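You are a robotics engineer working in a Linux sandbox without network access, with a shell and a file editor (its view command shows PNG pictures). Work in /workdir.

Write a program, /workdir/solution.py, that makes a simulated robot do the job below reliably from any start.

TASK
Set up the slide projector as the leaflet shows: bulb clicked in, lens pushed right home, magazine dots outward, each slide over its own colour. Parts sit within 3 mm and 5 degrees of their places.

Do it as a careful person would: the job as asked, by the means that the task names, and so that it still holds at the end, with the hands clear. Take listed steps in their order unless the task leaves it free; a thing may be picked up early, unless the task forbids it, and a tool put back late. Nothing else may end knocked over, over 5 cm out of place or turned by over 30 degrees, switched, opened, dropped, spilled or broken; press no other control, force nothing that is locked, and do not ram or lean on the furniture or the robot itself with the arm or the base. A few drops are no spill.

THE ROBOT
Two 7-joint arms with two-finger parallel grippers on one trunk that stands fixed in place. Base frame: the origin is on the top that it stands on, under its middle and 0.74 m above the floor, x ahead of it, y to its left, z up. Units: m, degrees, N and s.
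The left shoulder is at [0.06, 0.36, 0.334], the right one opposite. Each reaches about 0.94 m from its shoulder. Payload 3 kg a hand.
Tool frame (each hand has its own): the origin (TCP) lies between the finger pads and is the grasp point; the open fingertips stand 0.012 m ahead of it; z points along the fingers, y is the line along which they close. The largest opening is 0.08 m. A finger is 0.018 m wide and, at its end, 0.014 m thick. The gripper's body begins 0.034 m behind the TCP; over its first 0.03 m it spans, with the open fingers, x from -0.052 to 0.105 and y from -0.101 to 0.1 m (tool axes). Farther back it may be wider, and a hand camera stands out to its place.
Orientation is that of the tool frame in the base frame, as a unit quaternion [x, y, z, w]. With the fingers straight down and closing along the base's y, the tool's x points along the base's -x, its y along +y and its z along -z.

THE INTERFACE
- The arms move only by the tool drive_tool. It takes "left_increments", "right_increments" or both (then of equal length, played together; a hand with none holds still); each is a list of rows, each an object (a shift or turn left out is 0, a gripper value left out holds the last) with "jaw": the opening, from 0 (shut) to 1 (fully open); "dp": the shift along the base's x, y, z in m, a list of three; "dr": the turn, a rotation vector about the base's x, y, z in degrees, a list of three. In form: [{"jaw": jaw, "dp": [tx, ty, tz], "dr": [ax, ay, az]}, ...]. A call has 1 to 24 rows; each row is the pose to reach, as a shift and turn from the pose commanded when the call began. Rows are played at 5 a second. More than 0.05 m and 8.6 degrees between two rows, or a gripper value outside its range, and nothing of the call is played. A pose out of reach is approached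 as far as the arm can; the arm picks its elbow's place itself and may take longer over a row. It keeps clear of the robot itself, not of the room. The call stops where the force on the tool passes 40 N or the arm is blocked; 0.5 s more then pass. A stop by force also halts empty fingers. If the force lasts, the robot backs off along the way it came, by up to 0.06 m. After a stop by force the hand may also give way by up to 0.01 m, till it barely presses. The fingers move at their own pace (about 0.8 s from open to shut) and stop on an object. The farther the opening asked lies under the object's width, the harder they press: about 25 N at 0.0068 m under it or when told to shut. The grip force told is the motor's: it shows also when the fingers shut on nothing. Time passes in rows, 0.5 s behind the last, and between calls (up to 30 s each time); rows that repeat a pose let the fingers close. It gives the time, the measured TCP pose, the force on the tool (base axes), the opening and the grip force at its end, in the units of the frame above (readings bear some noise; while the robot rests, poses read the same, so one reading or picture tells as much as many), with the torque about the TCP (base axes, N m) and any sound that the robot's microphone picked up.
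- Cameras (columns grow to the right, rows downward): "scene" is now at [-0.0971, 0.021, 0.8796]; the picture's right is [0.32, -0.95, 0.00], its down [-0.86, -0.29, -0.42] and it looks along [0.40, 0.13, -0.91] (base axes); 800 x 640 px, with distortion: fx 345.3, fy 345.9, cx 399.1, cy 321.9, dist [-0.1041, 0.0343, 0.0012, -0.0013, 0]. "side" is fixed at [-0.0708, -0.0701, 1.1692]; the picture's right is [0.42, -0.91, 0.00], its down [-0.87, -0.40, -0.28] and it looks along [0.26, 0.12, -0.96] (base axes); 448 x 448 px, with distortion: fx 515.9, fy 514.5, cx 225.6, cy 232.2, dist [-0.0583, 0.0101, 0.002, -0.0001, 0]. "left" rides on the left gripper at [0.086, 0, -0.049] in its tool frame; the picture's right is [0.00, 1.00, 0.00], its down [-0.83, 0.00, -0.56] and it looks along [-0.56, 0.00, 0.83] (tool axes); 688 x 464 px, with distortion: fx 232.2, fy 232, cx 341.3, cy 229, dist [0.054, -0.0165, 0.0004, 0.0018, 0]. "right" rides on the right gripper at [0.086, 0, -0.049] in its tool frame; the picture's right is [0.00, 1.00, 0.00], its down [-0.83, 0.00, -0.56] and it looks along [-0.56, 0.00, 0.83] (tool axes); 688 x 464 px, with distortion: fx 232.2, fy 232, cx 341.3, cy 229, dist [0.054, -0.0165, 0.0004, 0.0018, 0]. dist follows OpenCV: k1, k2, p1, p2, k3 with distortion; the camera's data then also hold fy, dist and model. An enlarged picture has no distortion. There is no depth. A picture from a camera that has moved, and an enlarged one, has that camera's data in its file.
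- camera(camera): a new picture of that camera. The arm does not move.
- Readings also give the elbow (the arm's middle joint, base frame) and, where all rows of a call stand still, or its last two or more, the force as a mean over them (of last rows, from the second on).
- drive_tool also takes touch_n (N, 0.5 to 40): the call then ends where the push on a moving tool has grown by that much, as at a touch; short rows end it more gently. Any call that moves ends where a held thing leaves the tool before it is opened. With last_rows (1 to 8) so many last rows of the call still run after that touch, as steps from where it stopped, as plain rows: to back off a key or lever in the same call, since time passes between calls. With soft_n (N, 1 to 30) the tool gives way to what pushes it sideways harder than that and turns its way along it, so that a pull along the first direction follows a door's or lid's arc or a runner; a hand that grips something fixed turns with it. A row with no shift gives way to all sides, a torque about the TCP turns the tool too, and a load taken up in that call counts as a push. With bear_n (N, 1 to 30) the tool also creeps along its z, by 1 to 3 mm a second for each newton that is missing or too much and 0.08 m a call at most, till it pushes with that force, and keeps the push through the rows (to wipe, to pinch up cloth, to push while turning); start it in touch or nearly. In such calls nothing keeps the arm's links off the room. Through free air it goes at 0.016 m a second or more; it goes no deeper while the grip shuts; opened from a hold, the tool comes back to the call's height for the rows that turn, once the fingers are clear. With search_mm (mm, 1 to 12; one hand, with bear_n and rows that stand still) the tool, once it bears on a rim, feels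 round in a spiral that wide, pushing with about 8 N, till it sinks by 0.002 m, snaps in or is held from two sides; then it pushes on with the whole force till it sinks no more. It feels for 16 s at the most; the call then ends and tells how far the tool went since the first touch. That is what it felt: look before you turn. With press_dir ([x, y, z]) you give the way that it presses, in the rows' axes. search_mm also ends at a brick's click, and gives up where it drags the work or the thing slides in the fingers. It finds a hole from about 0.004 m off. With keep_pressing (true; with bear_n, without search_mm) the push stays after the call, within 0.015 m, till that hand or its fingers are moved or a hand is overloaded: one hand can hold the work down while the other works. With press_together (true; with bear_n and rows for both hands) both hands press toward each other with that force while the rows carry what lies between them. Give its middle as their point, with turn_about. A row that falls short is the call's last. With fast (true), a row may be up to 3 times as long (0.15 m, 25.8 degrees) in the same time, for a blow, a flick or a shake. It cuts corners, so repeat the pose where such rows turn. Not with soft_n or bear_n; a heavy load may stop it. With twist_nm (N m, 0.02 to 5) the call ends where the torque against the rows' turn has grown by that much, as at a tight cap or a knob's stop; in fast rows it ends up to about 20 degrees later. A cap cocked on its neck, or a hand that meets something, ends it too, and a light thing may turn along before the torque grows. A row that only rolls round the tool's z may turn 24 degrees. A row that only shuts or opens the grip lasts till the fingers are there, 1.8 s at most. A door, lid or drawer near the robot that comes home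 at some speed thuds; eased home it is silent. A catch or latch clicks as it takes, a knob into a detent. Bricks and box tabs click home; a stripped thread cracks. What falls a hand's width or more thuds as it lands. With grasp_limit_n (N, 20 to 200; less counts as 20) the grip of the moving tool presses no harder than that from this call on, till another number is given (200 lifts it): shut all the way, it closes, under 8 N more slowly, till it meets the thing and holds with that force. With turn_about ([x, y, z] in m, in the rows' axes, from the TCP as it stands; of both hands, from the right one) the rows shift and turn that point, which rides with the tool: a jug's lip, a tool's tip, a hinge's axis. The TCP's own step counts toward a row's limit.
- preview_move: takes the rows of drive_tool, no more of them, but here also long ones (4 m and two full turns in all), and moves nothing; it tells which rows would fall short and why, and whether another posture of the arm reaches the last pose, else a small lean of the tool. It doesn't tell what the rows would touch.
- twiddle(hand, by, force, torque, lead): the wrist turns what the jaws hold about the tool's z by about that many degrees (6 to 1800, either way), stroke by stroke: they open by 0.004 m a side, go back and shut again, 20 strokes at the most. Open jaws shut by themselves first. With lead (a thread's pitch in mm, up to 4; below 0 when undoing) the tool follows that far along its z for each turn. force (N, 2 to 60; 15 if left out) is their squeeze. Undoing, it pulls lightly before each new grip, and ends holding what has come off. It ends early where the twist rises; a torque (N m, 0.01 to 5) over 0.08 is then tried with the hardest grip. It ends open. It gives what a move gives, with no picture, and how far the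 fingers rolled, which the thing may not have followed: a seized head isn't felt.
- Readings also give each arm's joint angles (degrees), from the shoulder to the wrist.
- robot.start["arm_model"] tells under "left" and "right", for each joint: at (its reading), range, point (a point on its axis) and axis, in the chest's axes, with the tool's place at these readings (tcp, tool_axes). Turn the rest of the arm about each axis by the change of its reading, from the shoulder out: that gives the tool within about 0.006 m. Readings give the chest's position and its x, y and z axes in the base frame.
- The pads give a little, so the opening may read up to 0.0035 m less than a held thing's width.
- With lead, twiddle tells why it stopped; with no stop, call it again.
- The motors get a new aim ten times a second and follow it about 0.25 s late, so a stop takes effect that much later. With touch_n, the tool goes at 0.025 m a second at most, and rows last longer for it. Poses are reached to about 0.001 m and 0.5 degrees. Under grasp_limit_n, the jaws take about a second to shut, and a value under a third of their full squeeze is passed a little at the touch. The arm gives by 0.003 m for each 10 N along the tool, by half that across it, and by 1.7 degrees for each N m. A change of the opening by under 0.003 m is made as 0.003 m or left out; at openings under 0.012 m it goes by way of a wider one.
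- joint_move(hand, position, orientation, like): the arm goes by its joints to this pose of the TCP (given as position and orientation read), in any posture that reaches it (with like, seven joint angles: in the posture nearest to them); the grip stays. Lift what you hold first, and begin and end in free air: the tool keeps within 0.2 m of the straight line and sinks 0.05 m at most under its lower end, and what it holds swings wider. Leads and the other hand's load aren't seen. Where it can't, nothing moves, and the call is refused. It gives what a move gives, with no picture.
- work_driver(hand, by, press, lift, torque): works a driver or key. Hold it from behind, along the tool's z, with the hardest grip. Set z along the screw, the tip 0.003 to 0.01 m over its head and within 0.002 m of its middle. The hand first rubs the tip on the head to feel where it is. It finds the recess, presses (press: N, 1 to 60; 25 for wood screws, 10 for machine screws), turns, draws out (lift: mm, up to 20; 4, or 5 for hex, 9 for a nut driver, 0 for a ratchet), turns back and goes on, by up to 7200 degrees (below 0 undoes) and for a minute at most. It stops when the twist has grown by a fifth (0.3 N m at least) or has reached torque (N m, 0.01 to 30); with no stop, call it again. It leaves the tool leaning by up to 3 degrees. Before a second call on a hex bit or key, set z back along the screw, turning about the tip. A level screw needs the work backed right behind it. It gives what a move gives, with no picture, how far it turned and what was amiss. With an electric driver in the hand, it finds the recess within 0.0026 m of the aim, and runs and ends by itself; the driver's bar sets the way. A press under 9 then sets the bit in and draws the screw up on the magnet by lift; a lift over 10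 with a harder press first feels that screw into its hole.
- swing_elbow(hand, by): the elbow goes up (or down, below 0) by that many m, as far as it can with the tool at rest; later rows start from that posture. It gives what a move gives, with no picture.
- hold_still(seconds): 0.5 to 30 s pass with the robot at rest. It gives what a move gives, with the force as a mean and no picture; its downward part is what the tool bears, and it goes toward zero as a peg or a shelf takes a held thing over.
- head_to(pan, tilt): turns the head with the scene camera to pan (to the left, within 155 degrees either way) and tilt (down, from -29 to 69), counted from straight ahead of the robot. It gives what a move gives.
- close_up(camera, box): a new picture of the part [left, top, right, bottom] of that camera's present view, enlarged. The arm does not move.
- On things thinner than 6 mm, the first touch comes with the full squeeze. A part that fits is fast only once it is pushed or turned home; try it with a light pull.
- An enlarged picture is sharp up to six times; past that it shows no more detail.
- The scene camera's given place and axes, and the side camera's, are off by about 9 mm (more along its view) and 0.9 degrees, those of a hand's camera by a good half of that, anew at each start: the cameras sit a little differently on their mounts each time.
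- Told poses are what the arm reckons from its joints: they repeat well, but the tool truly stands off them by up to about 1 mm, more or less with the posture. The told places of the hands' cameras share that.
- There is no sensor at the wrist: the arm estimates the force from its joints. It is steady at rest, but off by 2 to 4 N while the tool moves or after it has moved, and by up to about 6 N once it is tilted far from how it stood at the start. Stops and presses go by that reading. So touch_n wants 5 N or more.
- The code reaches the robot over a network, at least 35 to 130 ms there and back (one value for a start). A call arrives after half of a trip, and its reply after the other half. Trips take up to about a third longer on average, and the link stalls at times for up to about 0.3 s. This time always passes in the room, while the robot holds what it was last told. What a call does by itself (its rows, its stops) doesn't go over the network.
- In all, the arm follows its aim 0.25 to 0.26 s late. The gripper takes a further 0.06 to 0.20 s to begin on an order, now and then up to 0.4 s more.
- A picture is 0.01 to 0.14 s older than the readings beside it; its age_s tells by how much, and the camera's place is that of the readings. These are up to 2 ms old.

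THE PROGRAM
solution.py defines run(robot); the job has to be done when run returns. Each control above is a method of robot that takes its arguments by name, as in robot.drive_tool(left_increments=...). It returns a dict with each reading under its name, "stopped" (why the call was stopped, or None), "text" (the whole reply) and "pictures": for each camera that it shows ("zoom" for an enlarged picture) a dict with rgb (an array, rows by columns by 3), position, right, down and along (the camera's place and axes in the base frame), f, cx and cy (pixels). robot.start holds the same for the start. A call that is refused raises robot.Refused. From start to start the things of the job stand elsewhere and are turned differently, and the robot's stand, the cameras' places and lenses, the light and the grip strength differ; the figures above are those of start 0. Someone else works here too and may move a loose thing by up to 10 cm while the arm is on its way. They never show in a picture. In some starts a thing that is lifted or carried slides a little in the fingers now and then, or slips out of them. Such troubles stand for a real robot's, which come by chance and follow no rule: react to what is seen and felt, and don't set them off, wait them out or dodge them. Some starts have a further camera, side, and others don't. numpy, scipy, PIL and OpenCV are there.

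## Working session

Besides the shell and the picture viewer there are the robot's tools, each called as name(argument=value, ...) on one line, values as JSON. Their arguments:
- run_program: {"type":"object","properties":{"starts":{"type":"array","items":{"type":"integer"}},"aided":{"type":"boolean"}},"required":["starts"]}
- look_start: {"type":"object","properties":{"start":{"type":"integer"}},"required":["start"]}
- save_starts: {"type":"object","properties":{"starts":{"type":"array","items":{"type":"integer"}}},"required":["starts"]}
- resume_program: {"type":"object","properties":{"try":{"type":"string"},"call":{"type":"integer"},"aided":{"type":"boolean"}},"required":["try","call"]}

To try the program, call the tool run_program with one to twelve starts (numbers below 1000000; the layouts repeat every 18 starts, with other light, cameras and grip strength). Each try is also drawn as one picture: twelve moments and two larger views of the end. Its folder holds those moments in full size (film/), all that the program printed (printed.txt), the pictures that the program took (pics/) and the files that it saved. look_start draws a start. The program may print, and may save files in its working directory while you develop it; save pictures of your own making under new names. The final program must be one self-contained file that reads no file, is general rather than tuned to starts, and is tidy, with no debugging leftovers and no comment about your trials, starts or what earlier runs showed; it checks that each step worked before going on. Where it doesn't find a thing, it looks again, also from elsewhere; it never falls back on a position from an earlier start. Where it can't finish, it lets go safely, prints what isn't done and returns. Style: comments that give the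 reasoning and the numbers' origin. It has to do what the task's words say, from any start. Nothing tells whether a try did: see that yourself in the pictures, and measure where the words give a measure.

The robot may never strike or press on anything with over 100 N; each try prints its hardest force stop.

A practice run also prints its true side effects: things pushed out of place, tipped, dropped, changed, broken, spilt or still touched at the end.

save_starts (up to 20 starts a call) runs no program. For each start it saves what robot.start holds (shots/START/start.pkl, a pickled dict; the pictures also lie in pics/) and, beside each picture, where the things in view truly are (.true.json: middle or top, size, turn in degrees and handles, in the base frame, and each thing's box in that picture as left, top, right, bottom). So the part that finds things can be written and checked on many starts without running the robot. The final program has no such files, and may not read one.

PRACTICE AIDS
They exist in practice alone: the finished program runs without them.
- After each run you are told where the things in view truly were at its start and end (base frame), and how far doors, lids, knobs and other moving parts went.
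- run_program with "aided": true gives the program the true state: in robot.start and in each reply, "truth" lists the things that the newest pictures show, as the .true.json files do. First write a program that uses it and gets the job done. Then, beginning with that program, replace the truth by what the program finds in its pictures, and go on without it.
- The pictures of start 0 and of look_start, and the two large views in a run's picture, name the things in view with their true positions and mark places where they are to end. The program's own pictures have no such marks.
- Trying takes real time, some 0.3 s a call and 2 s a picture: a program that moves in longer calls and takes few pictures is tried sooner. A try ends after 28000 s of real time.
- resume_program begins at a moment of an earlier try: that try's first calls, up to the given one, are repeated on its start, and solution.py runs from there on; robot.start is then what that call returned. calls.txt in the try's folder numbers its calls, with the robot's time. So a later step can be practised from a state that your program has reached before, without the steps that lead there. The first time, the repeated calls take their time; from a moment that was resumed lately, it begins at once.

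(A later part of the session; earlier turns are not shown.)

```bash
cd /workdir && cat src/plan.py
```

```text
# ---------------------------------------------------------------- choosing hands, grips and postures
Visit = namedtuple("Visit", "cost poses angles choice")  # the tool's way, the posture to begin in, what was chosen
NOWHERE = Visit(np.inf, None, None, None)
PARK = np.array([20, -35, -62, 135, -25, 65, -40.0])  # out to the side, where the arm hides little of the table
HOVER = 0.075  # from this far back, the hand's camera has a part in the middle of its picture
CLEAR = 0.05  # from this far back, the open fingers are clear of what they held
# For a change of grip: from hand to hand, by way of the table, and the same for a plate, which then lies flat.
HANDOVER_COST, RELAY_COST, FLAT_COST = 6.0, 11.0, 45.0
UPRIGHT = np.array([turn("z", heading) @ turn("y", 180) for heading in range(0, 360, 15)])  # the fingers straight down


def sampled(poses, step=0.012):
    return [poses[0]] + [between(a, b, s) for a, b in zip(poses, poses[1:])
                         for s in np.linspace(0, 1, int(apart(a, b)[0] / step) + 2)[1:]]


def and_off(poses):
    """A way to where the hand lets go, with the room that it then needs to draw back."""
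    return [*poses, poses[-1] @ shift(z=-CLEAR), poses[-1]]


class Planner:
    """Knows where the things are, and finds ways for the hands among them."""

    def __init__(self, rig):
        self.rig = rig
        self.kit, self.steps = make_kit()
        self.walls = room_boxes((0, -0.6), (0.645, 0.6))  # about a small table, until the true one has been seen
        self.unseen = []  # boxes that stand for things not yet found
        self.racks = {}  # for each slide or glass, the stretch of rack that it was found in
        self.bare = np.zeros((0, 2))  # points of the table with nothing near them
        self.failures = []  # (hand, tool pose) where something didn't work
        self.snags = []  # tool poses on the way to which a finger met something

    def frame(self, part):
        if part.holder is None:
            return SAME
        return self.rig.tool(part.holder) if part.holder in OTHER else self.where(part.holder)

    def where(self, part):
        return self.frame(part) @ part.T

    def note(self, part, T, holder):
        """The part is now at T, with this holder."""
        part.holder = holder
        part.T = squared(inv(self.frame(part)) @ T)
        # The pads keep a plate, and the axis of a round part that is held across, in the plane midway between them.
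        if part.edge_on():
            tilt = np.cross(part.T[:3, 0], Y) * np.sign(part.T[1, 0])
        elif holder in OTHER and len(part.rolls) > 1 and abs(part.T[1, 2]) < 0.5:
            tilt = np.cross(Y, part.T[:3, 2]) * part.T[1, 2]
        else:
            return
        part.T = pose(part.T[:3, 3] * [1, 0, 1], Rotation.from_rotvec(tilt).as_matrix() @ part.T[:3, :3])

    def known(self):
        """The things whose place is known."""
        def located(part):
            return part.T is not None and (not isinstance(part.holder, Part) or located(part.holder))
        return [part for part in self.kit.values() if located(part)]

    def load(self, hand):
        return [part for part in self.steps if part.holder == hand]

    def hull(self, hand):
        """The hand's boxes with those of its load."""
        return hand_boxes(self.rig.width(hand)) + [b for part in self.load(hand) for b in placed(part.T, part.boxes)]

    def boxes(self, without=()):
        standing = [part for part in self.known() if part.holder not in OTHER and part not in without]
        return (self.walls + self.unseen + list(self.racks.values())
                + [b for part in standing for b in placed(self.where(part), part.boxes)])

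    def space(self, hand, without=(), other_angles=PARK):
        return Space(hand, self.boxes(without), other_angles, self.hull(OTHER[hand]))

    def best_visit(self, space, ways, hull, limit=np.inf):
        """The cheapest of these ways (cost, tool poses, choice) that the hand has room for."""
        if not ways:
            return NOWHERE
        clear = []
        gaps = space.tool_gaps(np.array([poses[-1] for _, poses, _ in ways]), hull)
        for (cost, poses, choice), gap, low in zip(ways, gaps[:2].min(0), gaps[2]):
            if gap > 0.001 and low > 0.0005 and cost < limit:
                gap = space.tool_gaps(np.array(sampled(poses)), hull)[:2].min()
                for hand, T in self.failures:
                    distance, angle = apart(T, poses[-1])
                    cost += 4 * (hand == space.hand and distance < 0.015) * max(1 - angle / 40, 0)
                clear.append((cost + narrowness(gap, 0.001, 0.012), poses, choice))
        cost, index, angles = space.best_posture([way[:2] for way in clear], hull, self.rig.angles(space.hand), limit)
        return NOWHERE if index is None else Visit(cost, clear[index][1], angles, clear[index][2])

    def pick_visit(self, space, part, T, grip, limit=np.inf):
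        """How a hand takes the part if it lies at T; the choice is (the tool in the part's frame, the opening)."""
        def snags(tool):
            return sum(apart(tool, snag)[0] < 0.012 and abs(tool[:3, 1] @ snag[:3, 1]) > 0.9 for snag in self.snags)

        tools = [T @ roll @ grip.T for roll in part.rolls if (T @ roll @ grip.T)[2, 2] < -0.3]
        best = NOWHERE
        # Where a finger has met something, a narrow opening may still get by.
        for play, cost, dread in ((0.016, 0.0, 12), (0.007, 1.5, 5)):
            opening = min(grip.width + play, 0.08)
            ways = [(dread * snags(tool), [tool @ shift(z=-HOVER), tool], inv(T) @ tool) for tool in tools]
            visit = self.best_visit(space, ways, hand_boxes(opening), min(limit, best.cost) - cost)
            if visit.poses:
                best = visit._replace(cost=visit.cost + cost, choice=(visit.choice, opening))
        return best

    def entry_poses(self, part, landing, held):
        """The tool's way into the seat, for a part held at this pose."""
        last = part.seat @ landing @ inv(held)
        return [self.where(part.home) @ mm(*offset) @ last for offset in [*part.entry, O]]

    def seat_visit(self, hand, part, held, width, limit=np.inf):
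        """How this hand puts the part in; the choice is the landing."""
        ways = []
        for cost, landing in part.landings:
            poses = self.entry_poses(part, landing, held)
            # A camera that ends up lower than the seat can't look into it.
            below = (self.where(part.home) @ part.seat)[2, 3] > apply(poses[-1], HAND_EYE)[2]
            ways.append((cost + 2.5 * below, and_off(poses), landing))
        return self.best_visit(self.space(hand, [part]), ways, hand_boxes(width + part.play), limit)

    @staticmethod
    def second_grips(part, held, width, grip):
        """Where a second hand has room for this grip beside the first: (cost, the tool in the part's frame)."""
        tools = np.array([held @ roll @ grip.T for roll in part.rolls])
        tools = tools[tools[:, 2, 2] < 0.45]  # the wrists need room too, so the hands come from well apart
        if not len(tools):
            return []
        boxes, halves = stacked(hand_boxes(min(grip.width + 0.012, 0.08)))
        first = stacked(hand_boxes(width + 0.008))
        gaps = np.min([box_gap(tools[:, None] @ shift(z=-back) @ boxes, halves, *first) for back in (0, 0.02, 0.05)], 0)
        return [(narrowness(gap, 0.003, 0.012) + 2 * max(T[2, 2], 0), inv(held) @ T) for gap, T in zip(gaps, tools) if gap > 0.003]

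    def onward(self, hand, part, grip, changes, known, limit=np.inf):
        """What it costs to get the part from this grip into its seat, with so many changes of grip at most."""
        key = hand, id(grip)
        if key not in known:
            known[key] = self.seat_visit(hand, part, inv(grip.T), grip.width).cost if part.seats_with(grip) else np.inf
        best = known[key]
        if changes and part.rests_with(grip):
            return min(best, RELAY_COST)
        for second in part.grips if changes else ():
            cost = HANDOVER_COST + second.cost
            if cost < min(best, limit):
                if (id(grip), id(second)) not in known:
                    room = self.second_grips(part, inv(grip.T), grip.width, second)
                    known[id(grip), id(second)] = min([c for c, _ in room], default=np.inf)
                cost += known[id(grip), id(second)]
            if cost < min(best, limit):
                best = min(best, cost + self.onward(OTHER[hand], part, second, changes - 1, known, min(best, limit) - cost))
        return best

    def odd_grips(self, space, part):
        """Spare grips on a round part, moved at random to where there is more room.

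        They may be askew by 10 degrees, since the closing fingers turn the part straight.
        """
        T, found = self.where(part), []
        for grip in part.spare if len(part.rolls) > 1 else ():
            hull = hand_boxes(min(grip.width + 0.007, 0.08))
            holds = np.array([roll @ grip.T for roll in part.rolls])
            gaps = space.tool_gaps(T @ holds, hull).min(0)
            for hold in holds[np.argsort(-gaps)[:2]] if gaps.max() > -0.008 else ():
                errors = CHANCE.uniform(-1, 1, (60, 6)) * [0.002, 0, 0.002, *np.radians([6, 6, 10])]
                tries = hold @ np.array([twist(error) for error in errors])
                gaps = space.tool_gaps(T @ tries, hull).min(0)
                found.append((gaps.max(), Grip(tries[np.argmax(gaps)], grip.width, grip.cost + 1)))
        return [grip for gap, grip in sorted(found, key=lambda entry: -entry[0])[:24] if gap > 0.001]

    def plan_pick(self, part, without=(), aside=False):
        """The cheapest way to take a part, to put it in or just aside: (cost, hand, grip, visit)."""
        best, known, picks = (np.inf, None, None, None), {}, {}
        spaces = {hand: self.space(hand, [part, *without]) for hand in OTHER}
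        for changes, some in [*itertools.product(range(4), (part.grips, part.spare)), (1, None)]:
            if some is None:
                some = self.odd_grips(spaces["left"], part) if best[0] > RELAY_COST + 7 else []
            for grip, hand in itertools.product(sorted(some, key=lambda grip: grip.cost), OTHER):
                # No seat costs less than one, and that much is always to come.
                rest = 1 + changes * HANDOVER_COST if not part.rests_with(grip) else (
                    RELAY_COST if changes else 1 if some is part.grips else np.inf)
                least = grip.cost + (0 if aside else rest)
                if least + 0.5 >= best[0]:
                    continue
                room = best[0] - least
                if (hand, id(grip)) not in picks:
                    picks[hand, id(grip)] = self.pick_visit(spaces[hand], part, self.where(part), grip, room)
                visit = picks[hand, id(grip)]
                cost = grip.cost + visit.cost
                if visit.cost < room:
                    cost += 0 if aside else min(self.onward(hand, part, grip, changes, known, best[0] - cost), FLAT_COST)
                    if cost < best[0]:
                        best = (cost, hand, grip, visit)
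        return best

    def ways_out(self, space, part):
        """The shifts along the table that are open to a part, each with a cost for the lack of room at its end."""
        T, (boxes, halves), moves = self.where(part), stacked(part.boxes), []
        holds = np.array([part.levelled(T, isinstance(part, Plate)) @ roll @ grip.T for grip in part.grips + part.spare for roll in part.rolls])
        holds = holds[holds[:, 2, 2] < -0.9]
        for heading, length in itertools.product(UPRIGHT[:, :3, 0], (0.03, 0.06, 0.09, 0.12)):
            move = shift(*heading * length)
            line, end = np.array(sampled([T, move @ T], 0.006))[:, None] @ boxes, (move @ T)[:2, 3]
            gaps = np.minimum(box_gap(line, halves, *space.room), ball_box_gap(FRAME_BALLS[None, :, :3], FRAME_BALLS[:, 3], line, halves))
            if gaps.min() > min(gaps[0], 0.002) - 0.001 and (end > self.area[0] + 0.03).all() and (end < self.area[1] - 0.03).all():
                lack = np.clip(0.012 - space.tool_gaps(move @ holds, hand_boxes(0.066))[:2].min(0), 0, 0.05)
                littered = np.linalg.norm(self.bare - end, axis=1).min(initial=0.06)
                moves.append((10 * length + 500 * (lack.min() + lack.mean()) + 30 * littered, move))
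        return moves

    def plan_drag(self, part):
        """How shut fingertips draw a part out of a tight place: (hand, visit). The choice is the part's shift."""
        hull, spaces = hand_boxes(0), {hand: self.space(hand, [part]) for hand in OTHER}
        # The fingertips, or their lowest edge if the hand leans, bear on the upper face.
        body, half = placed(self.where(part), part.boxes)[0]
        up = np.eye(3)[np.argmax(np.abs(body[2, :3]))] * np.sign(body[2, :3])
        spots = [np.array(spot) for spot in itertools.product((-0.8, 0, 0.8), repeat=3) if np.dot(spot, up) == 0]
        tips = [((lean / 30) ** 2 + (side / 15) ** 2, turn("y", lean) @ turn("x", side) @ mm(9 * np.sign(lean), -14 * np.sign(side), -12))
                for lean in (0, 12, -12, 25, -25, 40) for side in (0, 12, -12, 22, -22)]
        costs = np.repeat([2 * np.linalg.norm(spot) + cost for spot in spots for cost, _ in tips], len(UPRIGHT))
        tools = np.vstack([shift(*apply(body, half * (spot + up))) @ UPRIGHT @ tip for spot in spots for _, tip in tips])

        def cramped(*poses):
            gaps = np.min([spaces["left"].tool_gaps(some, hull)[:2] for some in poses], (0, 1))
            return np.array([narrowness(gap, 0.001, 0.012) for gap in gaps])

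        costs += cramped(tools, tools @ shift(z=-HOVER))
        costs, tools = (some[np.argsort(costs)[:min(np.isfinite(costs).sum(), 400)]] for some in (costs, tools))
        ways = [(cost + more, tool, move) for cost, move in self.ways_out(spaces["left"], part)
                for more, tool in zip(costs + cramped(move @ tools, between(SAME, move, 0.5) @ tools), tools)]
        # Neighbours in this list are much alike, so chance mixes them.
        ways = [(cost, [tool @ shift(z=-HOVER), tool, *and_off([between(tool, move @ tool, 0.5), move @ tool])], move)
                for cost, tool, move in sorted(ways, key=lambda way: way[0] + CHANCE.uniform(0, 3))[:80]]
        return min(((hand, self.best_visit(spaces[hand], ways, hull)) for hand in OTHER), key=lambda entry: entry[1].cost)

    @staticmethod
    def restings(part):
        """How a held part may be put down, best first: with the hand above it and clear of the table, and not tilted."""
        def option(stance, same, tilt):
            tool = stance @ same @ inv(part.T) @ turn("y", tilt)
            tool = shift(z=-corners(placed(tool @ part.T @ inv(same), part.boxes))[:, 2].min()) @ tool
            low = corners(placed(tool, hand_boxes(part.grip.width))).min(0)[2]
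            cost = tool[2, 2] + 3 * (tool[2, 2] > -0.3) + 10 * (low < 0.001) + abs(tilt) / 10 + (stance is not part.stances[0]) / 2
            return cost, tool @ part.T

        options = [min((option(stance, same, tilt) for same in (*part.rolls, *part.alike)), key=lambda option: option[0])
                   for stance in part.stances for tilt in (0, 15, -15, 30, -30, 50, -50)]
        return [T for _, T in sorted(options, key=lambda option: option[0])]

    def plan_rest(self, part):
        """Where the hand puts its load down so that it can be taken anew; the choice is the part's pose there."""
        hand, restings = part.holder, self.restings(part)
        takers = sorted(((grip.cost + self.seat_visit(taker, part, inv(grip.T), grip.width).cost, taker, grip)
                         for taker in OTHER for grip in part.grips), key=lambda entry: entry[0])
        spaces = {taker: self.space(taker, [part]) for taker in OTHER}
        best, count = NOWHERE, 0
        boxes, halves = stacked(part.boxes)
        for tried, place in enumerate(CHANCE.permutation(self.bare)[:400]):
            if tried % 60 == 59 and not count:
                restings.pop(0)
            T = shift(*place) @ turn("z", CHANCE.uniform(0, 360)) @ restings[0]
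            if box_gap((T @ boxes)[None], halves, *spaces[hand].room)[0] < 0.04:
                continue
            tool = T @ inv(part.T)
            visit = self.best_visit(spaces[hand], [(0.0, and_off([shift(z=0.06) @ tool, tool]), T)],
                                    hand_boxes(min(part.grip.width + 0.01, 0.08)), min(best.cost, 8))
            if visit.poses:
                rest, count = 30, count + 1  # any place is better than none
                for cost, taker, grip in takers:
                    limit = min(rest, best.cost - visit.cost) - cost
                    rest = min(rest, cost + self.pick_visit(spaces[taker], part, T, grip, limit).cost) if limit > 0.5 else rest
                best = min(best, visit._replace(cost=visit.cost + rest), key=lambda visit: visit.cost)
                if best.cost < takers[0][0] + 2 + count / 5:
                    break
        return best

    def plan_handover(self, part):
        """Where the two hands meet: (cost, the taker's grip, the giver's visit, the taker's visit)."""
        giver, taker = part.holder, OTHER[part.holder]
        options, known = [], {}
        for changes in range(3):
            for grip in part.grips if not options else ():
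                room = self.second_grips(part, part.T, part.grip.width, grip)
                rest = grip.cost + self.onward(taker, part, grip, changes, known) if room else np.inf
                options += [(cost + rest, grip, T) for cost, T in room if rest < np.inf]
        best = (np.inf, None, None, None)
        for cost, grip, T in sorted(options, key=lambda option: option[0])[:30]:
            if cost + 3 > best[0]:
                break
            # The hands come from their own sides, and mostly from above, to a place in front of the robot.
            second = part.T @ T
            across = unit(Z - second[:3, 2])
            ahead = unit(np.cross(across, Z + second[:3, 2] + 0.01 * X))
            meeting = inv(pose(part.T[:3, 3], np.column_stack([ahead, across, np.cross(ahead, across)])))
            ways = []
            for place, heading, pitch in itertools.product(((0.33, 0, 0.24), (0.4, 0, 0.33)), (0, 35, -35), (20, -15, -50)):
                tool = pose(place) @ turn("z", heading) @ turn("y", pitch) @ turn("x" if giver == "left" else "y", 180) @ meeting
                ways.append((strain(postures(taker, tool @ second, 10)).min(initial=np.inf), and_off([tool]), None))
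            give = self.best_visit(self.space(giver), ways, self.hull(giver), best[0] - cost)
            if give.poses:
                tool, opening = give.poses[0] @ second, min(grip.width + 0.012, 0.08)
                take = self.best_visit(self.space(taker, (), give.angles), [(0.0, [tool @ shift(z=-HOVER), tool], (T, opening))],
                                       hand_boxes(opening))
                if cost + give.cost + take.cost / 2 < best[0]:
                    best = (cost + give.cost + take.cost / 2, grip, give, take)
        return best
```

```bash
cd /workdir && head -250 src/job.py
```

```text
# ---------------------------------------------------------------- doing the job
TOUCH = 8  # N; twice the error of the force reading, and half of what shoves the projector along the table
CLICK = (22, 32)  # N; the bulb's socket takes it at some 15, and no push fit needs over 30
DOTS = np.array([[PITCH * (k - 2), -29.3, 17.5] for k in range(5)]) / 1000  # their middles, in the magazine's frame


class Job(Scout):
    allotted = False  # whether the dots of the magazine in its tray have been read

    def move(self, hand, poses, step=0.02, **options):
        trouble = self.rig.glide(hand, poses, step, **options)
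        if trouble:
            raise Setback(f"the {hand} hand didn't get there: {trouble}")

    def withdraw(self, hand):
        """Draw the open fingers straight back, slowly at first; where the arm can't follow that, lift them off."""
        rig, tool = self.rig, self.rig.tool(hand)
        rig.glide(hand, [tool @ shift(z=-back) for back in (0.003, 0.008, 0.015, 0.025, HOVER)])
        if apart(rig.tool(hand), tool)[0] < CLEAR - 0.01:
            rig.glide(hand, [shift(z=up) @ rig.tool(hand) for up in (0.005, 0.015, CLEAR)], 0.01, touch_n=TOUCH)

    def grasp(self, hand, part, T, grip, visit):
        """From the visit's first pose, close the fingers on the part, which was seen at T."""
        rig = self.rig
        hold, opening = visit.choice
        tool = T @ hold
        try:
            self.move(hand, [tool @ shift(z=-0.06)])
            if isinstance(part, Plate) and abs(hold[0, 2]) > 0.9:
                # Beside a plate that lies flat, the fingertips feel for the ground and stay just clear of it.
                self.move(hand, [tool @ shift(z=-0.004)], 0.005, touch_n=TOUCH)
                if rig.glide(hand, [tool @ shift(z=0.008)], 0.0007, touch_n=TOUCH):
                    hold = hold @ shift(z=(inv(tool) @ rig.tool(hand))[2, 3] - 0.0005)
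            if rig.glide(hand, [T @ hold], 0.005, touch_n=TOUCH):
                self.snags.append(T @ hold)
                raise Setback(f"something is in the way of the fingers at the {part.name}")
            rig.jaws(hand, 0)
            if not self.fills(hand, grip):
                rig.jaws(hand, opening)
                raise Setback(f"the fingers missed the {part.name}")
        except Setback:
            rig.glide(hand, [tool @ shift(z=-HOVER)], 0.01)
            part.sure = False
            raise
        self.failures.pop()
        part.holder, part.T, part.grip, part.fast, part.alarms = hand, inv(hold), grip, False, 0

    def fills(self, hand, grip):
        """Whether the opening fits this grip. The pads give by up to 3.5 mm (on a slide, by one); a long part may lie askew."""
        return max(grip.width - 0.004, 0.001) < self.rig.width(hand) < 1.04 * grip.width + 0.002

    def pick(self, part, aside=False):
        rig = self.rig
        self.empty_hands()
        for _ in range(6):
            _, hand, grip, visit = self.plan_pick(part, aside=aside)
            if hand is None:
                self.clear_way(part)
                continue
            self.park(OTHER[hand])
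            self.visit(hand, visit, visit.choice[1])
            before = self.where(part)
            self.find(hand, part)
            distance, angle = apart(before, self.where(part))
            if distance < 0.006 and angle < 5 and self.has_room(hand, part, *visit.choice):
                break
            self.failures.pop()
        else:
            raise Setback(f"no hand gets at the {part.name}")
        # A part that is in its seat, or on the way in, comes out the way it went in.
        home, mouth = self.where(part.home), np.array(part.entry[-1]) / 1000
        offset = (inv(home) @ self.where(part) - part.seat)[:3, 3]
        inside = np.linalg.norm(np.cross(offset, unit(mouth))) < 0.008 and 0 < (mouth - offset) @ unit(mouth) < 0.08
        out = home[:3, :3] @ unit(mouth) * ((mouth - offset) @ unit(mouth)) if inside else 0.006 * Z
        self.grasp(hand, part, self.where(part), grip, visit)
        part.sure = part.level or not isinstance(part, Plate)  # an edge-on look tells enough only of a plate that stood level
        self.move(hand, [shift(*way) @ rig.tool(hand) for way in (0.002 * unit(out), out, out + 0.054 * Z)], 0.01)

    def empty_hands(self):
        for hand in OTHER:
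            for part in self.load(hand):
                self.set_down(part)

    def has_room(self, hand, part, hold, opening):
        """Whether the way to this hold is still free, once the things close to it have been measured too."""
        tool = self.where(part) @ hold
        boxes, halves = stacked(hand_boxes(opening))
        boxes = np.array(sampled([tool @ shift(z=-HOVER), tool]))[:, None] @ boxes

        def gap(other):
            return box_gap(boxes, halves, *stacked(placed(self.where(other), other.boxes))).min()

        others = [other for other in self.known() if other is not part and other.holder not in OTHER]
        for other in others:
            if other.holder is None and not other.sure and gap(other) < 0.012:
                self.refine(hand, other)
        return all(gap(other) > 0 for other in others)

    def clear_way(self, part):
        """Where there is no room to take a part, set aside a neighbour whose turn is still to come, or else draw the part out."""
        others = [other for other in self.steps if other is not part and other.holder is None and not isinstance(other, Plate)]
        for other in sorted(others, key=lambda other: apart(other.T, self.where(part))[0])[:2]:
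            if self.plan_pick(part, [other])[1] and self.plan_pick(other, aside=True)[1]:
                self.pick(other, aside=True)
                self.check_hold(other)
                return self.set_down(other)
        self.drag(part)

    def drag(self, part):
        """Slide a part along the table, with the shut fingertips bearing lightly on it."""
        rig, (hand, visit) = self.rig, self.plan_drag(part)
        if visit.poses is None:
            raise Setback(f"no hand has room to take the {part.name}")
        move, tool, before = visit.choice, visit.poses[1], self.where(part)
        self.park(OTHER[hand])
        rig.jaws(hand, 0)
        self.visit(hand, visit)
        self.find(hand, part)
        if apart(before, self.where(part))[0] > 0.006:
            return
        try:
            self.move(hand, [tool @ shift(z=-0.015)], 0.005, touch_n=TOUCH)
            rig.glide(hand, [tool @ shift(z=0.008)], 0.001, touch_n=TOUCH)
            start = rig.tool(hand)
            rig.glide(hand, [move @ start], 0.0065, bear_n=TOUCH, press_dir=[0, 0, -1], touch_n=2.5 * TOUCH)
            part.T = shift(*(rig.tool(hand) - start)[:2, 3]) @ part.T
        finally:
            part.level = part.sure = False
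            self.withdraw(hand)
        self.inspect(part)

    def check_hold(self, part):
        """See how the part lies in the fingers. It can slide between the pads, and swing about their line."""
        hand = part.holder
        self.rig.rest()
        if self.rig.width(hand) < 0.001:
            self.lose(part)
            raise Setback(f"the {part.name} has slipped out")
        if part.edge_on():
            return
        tool, T = self.rig.tool(hand), self.where(part)
        sighting = self.measure(self.picture(hand, part, 0.008), part, [0.002, 0.0003, 0.002, 1, 3, 1], 0.005, tool)
        if part.blindness(inv(part.T)):
            aside = np.cross(sighting.T[:3, 3] - T[:3, 3], unit(T[:3, 3] - apply(tool, HAND_EYE)))
            part.sure &= shows(part, sighting) and np.linalg.norm(aside) < 0.0015
            return
        if sighting.found < part.least + 0.12:
            pads = tool @ shift(z=PAD)
            swings = [pads @ turn("y", angle) @ inv(pads) @ T for angle in (0, 12, -12, 25, -25, 40, -40, 55, -55, 75, -75)]
            wider = self.climb(self.picture(hand, part, 0.025), part, swings, [0.005, 0.0005, 0.005, 2, 8, 2], 0.01, 0.00025,
                               lambda sighting: sighting.found * min(sighting.share, 0.6), 15, pads)[1]
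            sighting = wider if wider.found > 1.5 * sighting.found else sighting  # among so many poses, chance does more
        if not shows(part, sighting):
            part.grip = part.grip._replace(cost=np.inf)
            raise Hitch(f"the {part.name} has slipped")
        distance, angle = apart(sighting.T, T)
        if distance > 0.0012 or angle > 1.7:  # less than that is the fit's own scatter
            self.note(part, sighting.T, hand)
        part.sure = not part.blindness(inv(part.T))

    def end_shows(self, plate):
        """Whether a plate that stands edge-on to the hand's camera ends where it should."""
        shot, T = self.picture(plate.holder, plate, 0.008), self.where(plate)
        tips = apply(T, SIGNS * plate.boxes[0][1] * [0, 1, 1])
        tip = tips[np.argmin(shot.project(tips)[:, 1])]
        beyond = unit(np.cross(shot.pose[:3, 0], tip - shot.eye))
        along = np.arange(-0.005, 0.004, 0.0002)
        shown = shot.sample(shot.channels, shot.project(tip + along[:, None] * beyond))
        # The end is the first sharp step in colour. It measures 0.2 at least, and the edge of a shadow under 0.1.
        steps = np.linalg.norm((shown[4:] - shown[:-4]) * [0.4, 1, 1], axis=1)
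        ended = steps > np.clip(0.55 * steps.max(), 0.1, 0.2)
        if not shot.sees(tip[None], self.screens(tip, plate))[0] or not (ended.any() or plate.level):
            return True
        end = along[2 + np.argmax(ended) + np.argmax(steps[np.argmax(ended):][:5])]
        # Its corner is rounded by 0.2 mm; what the other hand has measured may be off by a further millimetre.
        return abs(end + 0.0002) < (0.0013 if plate.level else 0.0021)

    def show_side(self, part):
        """Where a part stands edge-on or end-on to its holder's camera, only the other one sees how it lies."""
        hand, side = part.holder, np.sign(FOOT[part.holder][1])
        # The fingers point toward the other arm or ahead, one above the other.
        ways = [(dip / 25, [shift(x, side * 0.05, 0.22) @ turn("z", -side * heading) @ turn("y", 90 + dip) @ turn("z", roll)], None)
                for x in (0.32, 0.42) for heading in (0, 45, 90) for dip in (10, 25, 40) for roll in (90, -90)]
        visit = self.best_visit(self.space(hand), ways, self.hull(hand))
        if visit.poses is None:
            raise Setback(f"the {part.name} can't be held up")
        self.park(OTHER[hand])
        self.visit(hand, visit)
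        T, pads = self.where(part), self.rig.tool(hand) @ shift(z=PAD)
        viewer = self.view(corners(placed(T, part.boxes)), np.sign(pads[2, 1]) * pads[:3, 1], 0.18, part)
        swings = [pads @ turn("y", angle) @ inv(pads) @ T for angle in (0, 15, -15, 30, -30)]
        sighting = self.climb(self.picture(viewer, part, 0.02), part, swings, [0.005, 0.001, 0.005, 1, 8, 1], 0.012, 0.00025,
                              lambda sighting: sighting.found * min(sighting.share, 0.8), 10, pads)[1]
        if sighting.share < 0.5 or not shows(part, sighting):
            raise Hitch(f"the {viewer} hand doesn't see the {part.name}")
        self.failures.pop()
        self.note(part, sighting.T, hand)
        part.sure = True

    def set_down(self, part):
        rig, hand = self.rig, part.holder
        visit = self.plan_rest(part)
        if visit.poses is None:
            raise Setback(f"there is no room to set the {part.name} down")
        self.park(OTHER[hand])
        self.visit(hand, visit)
        low = visit.poses[-1]
        if not rig.glide(hand, [shift(z=0.008) @ low], 0.004, touch_n=TOUCH):
            rig.glide(hand, [shift(z=-0.026) @ low], 0.0015, touch_n=TOUCH)
        self.failures.pop()
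        rig.jaws(hand, rig.width(hand) + 0.012)
        self.note(part, visit.choice, None)
        part.level = part.sure = False
        self.withdraw(hand)
        self.find(hand, part)

    def hand_over(self, part, grip, give, take):
        rig, giver, taker = self.rig, part.holder, OTHER[part.holder]
        self.park(taker)
        self.visit(giver, give)
        self.check_hold(part)
        self.visit(taker, take, take.choice[1])
        sighting = self.measure(self.picture(taker, part, 0.005), part, [0.0015] * 3 + [1.5] * 3, 0.005)
        if not shows(part, sighting) or sighting.found < part.least + 0.12:  # so close and in free air, a true fit is a good one
            raise Hitch(f"the {taker} hand doesn't see the {part.name}")
        width = part.grip.width
        self.grasp(taker, part, sighting.T, grip, take)
        self.failures.pop()
        rig.jaws(giver, width + 0.008)
        self.withdraw(giver)

    def check_home(self, hand, part, near):
        """Measure the part's home anew, as a whole or near the seat, which is what the hand has to hit."""
        home = part.home
        around = placed(pose(part.seat[:3, 3]), [box(-70, 70, -70, 70, -35, 10)]) if near else home.boxes
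        shot = self.rig.shot(hand, corners(placed(self.where(home), around)))
        spread, reach = ([0.001, 0.001, 0.0005, 0.1, 0.1, 0.2], 0.003) if near else ([0.003, 0.003, 0.0007, 0.1, 0.1, 1], 0.007)
        sighting = self.measure(shot, home, spread, reach, seeds=range(3))
        if sighting.share > 0.1 and sighting.found > home.least:
            self.note(home, sighting.T, home.holder)
        elif sighting.share > 0.1 and not near:
            home.sure = False
            raise Setback(f"the {home.name} isn't where it was")

    def push_home(self, hand, part, landing, feel):
        """From the mouth of its seat, ease the part in until it touches. Gives whether that was at the end."""
        rig = self.rig
        *_, near, seated = self.entry_poses(part, landing, part.T)
```

```bash
cd /workdir && tail -n +251 src/job.py
```

```text
        way, depth = unit(seated[:3, 3] - near[:3, 3]), apart(seated, near)[0]

        def short():
            return (seated[:3, 3] - rig.tool(hand)[:3, 3]) @ way

        def astray():
            return np.linalg.norm(np.cross(seated[:3, 3] - rig.tool(hand)[:3, 3], way))

        def push(distance, step, force):
            return rig.glide(hand, [shift(*way * distance) @ rig.tool(hand)], step, touch_n=force)

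        rig.sounds.clear()
        if not rig.glide(hand, [near, near, shift(*way * -0.004) @ seated], 0.003, touch_n=TOUCH):
            push(0.012, 0.001, TOUCH)
        if feel and short() > part.slack and rig.width(hand) > 0.001:
            rig.do("drive_tool", **{hand + "_increments": [{"dp": [0, 0, 0]}] * 2}, bear_n=TOUCH, search_mm=4, press_dir=way.tolist())
            if short() < depth - 0.008 and astray() < 0.005:
                push(short() + 0.008, 0.001, TOUCH)
        for force in CLICK if part.name == "bulb" and short() < 0.009 and astray() < 0.005 else ():  # its base is 11 mm long
            if "snap" not in rig.sounds:
                push(0.014, 0.001, force)
        if astray() < 0.005 and ("snap" in rig.sounds if part.name == "bulb" else short() < part.slack):
            return True
        rig.glide(hand, [shift(*way * (short() - depth)) @ rig.tool(hand)], 0.005)
        return False

    def put_in(self, part, visit):
        rig, hand, landing = self.rig, part.holder, visit.choice
        self.park(OTHER[hand])
        self.visit(hand, visit)
        self.check_hold(part)
        self.check_home(hand, part, False)
        way = self.entry_poses(part, landing, part.T)[:-1]
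        self.move(hand, way, 0.005, touch_n=TOUCH)
        edge_on = part.edge_on()
        try:
            for feel in (False, True):
                self.check_hold(part)
                # After the other hand has looked twice, the touch may decide.
                if not part.sure or edge_on and part.alarms < 2 and not self.end_shows(part):
                    part.alarms += 1
                    raise Hitch(f"the {part.name} seems to have slipped")
                self.check_home(hand, part, True)
                if self.push_home(hand, part, landing, feel):
                    break
            else:
                raise Setback(f"the {part.name} doesn't go in")
        except Setback:
            rig.glide(hand, way[::-1], 0.01)
            raise
        self.failures.pop()
        rig.jaws(hand, part.grip.width + part.play)
        part.holder, part.T = part.home, part.seat @ turn("z", round(yaw_of(landing)))
        part.fast, part.level, part.sure = True, False, False
        self.withdraw(hand)
        self.check_home(hand, part, True)
        if edge_on:
            self.inspect(part)
        else:
            sighting = self.measure(self.picture(hand, part, 0.006), part, [0.002] * 3 + [2] * 3, 0.006)
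            if not shows(part, sighting):
                raise Setback(f"the {part.name} doesn't show in its place")
            self.note(part, sighting.T, part.home)
        if not self.sits_home(part):
            raise Setback(f"the {part.name} isn't right home")

    def sits_home(self, part):
        """Whether a part, as just measured, is in its seat; then it counts as put in.

        The seat holds a part true, so the bounds only allow for the measuring. The bulb has to have clicked.
        """
        seen = inv(self.where(part.home)) @ self.where(part)
        seat = min((part.seat @ turn("z", round(yaw_of(landing))) for _, landing in part.landings), key=lambda T: apart(T, seen)[1])
        distance, angle = apart(seat, seen)
        part.sure = distance < 0.0035 and angle < 8 and (part.fast or part.name != "bulb")
        if part.sure:
            part.holder, part.T, part.level = part.home, seat, True
        return part.sure

    def read_dots(self, magazine):
        """The colours along the side of the magazine that is taken for its front, or None if it is bare."""
        T = self.where(magazine)
        hand = self.view(apply(T, DOTS), -T[:3, 1], 0.2, magazine)
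        self.find(hand, magazine)
        shot = self.picture(hand, magazine, 0.03)
        dots = shot.project(apply(self.where(magazine), DOTS[:, None] + 0.003 * SIGNS * [1, 0, 1]))
        # Shade dims and tints all the dots alike, so only their differences count.
        shown = shot.sample(Colours(shot).channels, dots).mean(1)
        shown -= shown.mean(0)
        if shown[:, 1].std() < 0.25:  # in warmth the dots scatter by 0.8, a bare side by 0.02
            return None
        return max(itertools.permutations(COLOURS), key=lambda order: (shown * [PAINTS[colour][:3] for colour in order]).sum())

    def face_dots(self, magazine):
        """The magazine's two sides differ only by the dots; look until they have been seen."""
        bare = []
        for _ in range(2):
            try:
                if self.read_dots(magazine):
                    return
                bare.append(magazine.T)
            except Setback:
                if magazine.T is None:
                    raise
            magazine.T = magazine.T @ HALF_TURN
        if bare:
            magazine.T = bare[-1] @ HALF_TURN  # the side that can't be seen

    def install(self, part):
        """Take a part and put it in, with changes of grip if need be."""
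        if not part.home.sure:
            self.inspect(part.home)
        if part.holder not in OTHER and not (part.sure or part.level and part.holder is None):
            self.inspect(part)
            if self.sits_home(part):
                return
        if part.name == "magazine" and part.holder is None:
            self.face_dots(part)
        for changes in range(6):
            if part.holder not in OTHER:
                self.pick(part)
            self.check_hold(part)
            if not part.sure:
                self.show_side(part)
            visit = self.seat_visit(part.holder, part, part.T, part.grip.width) if part.seats_with(part.grip) else NOWHERE
            bearable = visit.cost - 3 * changes  # each change of grip makes the next one less welcome
            rests = part.rests_with(part.grip)
            if bearable > (RELAY_COST if rests else HANDOVER_COST + 3):
                cost, *meeting = [np.inf] if rests else self.plan_handover(part)
                if cost + HANDOVER_COST < bearable:
                    self.hand_over(part, *meeting)
                    continue
                if visit.poses is None or rests:
                    self.set_down(part)
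                    continue
            return self.put_in(part, visit)
        raise Setback(f"no hand can put the {part.name} in")

    def allot_slots(self, magazine):
        """Read the dots of the magazine in its tray; each slide belongs over its own colour."""
        order = self.read_dots(magazine)
        if order is None:
            magazine.T, magazine.sure = magazine.T @ HALF_TURN, False
            raise Setback("the magazine's dots don't face outward")
        for dot, colour in zip(DOTS, order):
            self.kit[colour + " slide"].seat[0, 3] = dot[0]
        self.allotted = True

    def recover(self, undisturbed):
        """See what the hands still hold, and where everything else is."""
        rig = self.rig
        rig.rest()
        for hand in OTHER:
            for part in self.load(hand):
                part.level = part.sure = False
                if rig.width(hand) < 0.001:
                    self.lose(part)
        # A survey takes the hands out past the table's edge, which is no place for a load if it can be helped.
        if not (undisturbed and any(self.load(hand) for hand in OTHER)):
            self.survey()
        if any(part.holder in OTHER and part.grip.cost == np.inf for part in self.steps):
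            self.empty_hands()

    def todo(self):
        return [part for part in self.steps if not (part.holder is part.home and part.sure)]

    def next_part(self):
        """The leaflet leaves the slides' order free, so one that is easy to get at goes first."""
        todo = self.todo()
        if todo[0].home.name != "magazine":
            return todo[0]
        for part in todo:
            if part.holder is not None:
                return part
        costs = []
        for part in todo:
            costs.append(self.plan_pick(part)[0])
            if costs[-1] < 10:
                break
        return todo[int(np.argmin(costs))]

    def prepare(self):
        """Get the arms out of the head's view, over whatever may stand there, and align the hands' cameras."""
        self.unseen = [box(420, 800, -500, 500, 0, 268), box(50, 650, -700, 700, 0, 120)]
        self.park_both()
        for hand in OTHER:
            if not self.rig.calibrate(hand):
                raise Setback(f"the {hand} camera doesn't make out the fingers")
        self.rig.do("head_to", pan=0, tilt=66)

    def work(self, undisturbed):
        """Go on from whatever state things are in, until a last look from the head finds nothing amiss."""
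        magazine = self.kit["magazine"]
        if self.table is None:
            self.prepare()
        for _ in range(3):
            self.recover(undisturbed)
            if not self.todo():
                return
            while self.todo():
                if magazine in self.todo():
                    self.allotted = False
                if self.todo()[0].home is magazine and not self.allotted:
                    self.allot_slots(magazine)
                self.install(self.next_part())

    def run(self):
        """Give up only after a dozen setbacks with no step gained."""
        setbacks, least, undisturbed = 0, len(self.steps), False
        while setbacks < 12:
            try:
                self.work(undisturbed)
                break
            except Setback as setback:
                print(f"Setback: {setback}.")
                setbacks = setbacks + 1 if len(self.todo()) >= least else 1
                least = min(least, len(self.todo()))
                undisturbed = isinstance(setback, Hitch) and setbacks < 5
        for leave in (self.empty_hands, self.park_both):
            try:
                leave()
            except Setback as setback:
                print(f"Setback: {setback}.")
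        left = ", ".join(part.name for part in self.todo())
        print(f"Not done: {left}." if left else "The projector is set up.")


def run(robot):
    Job(Rig(robot)).run()
```

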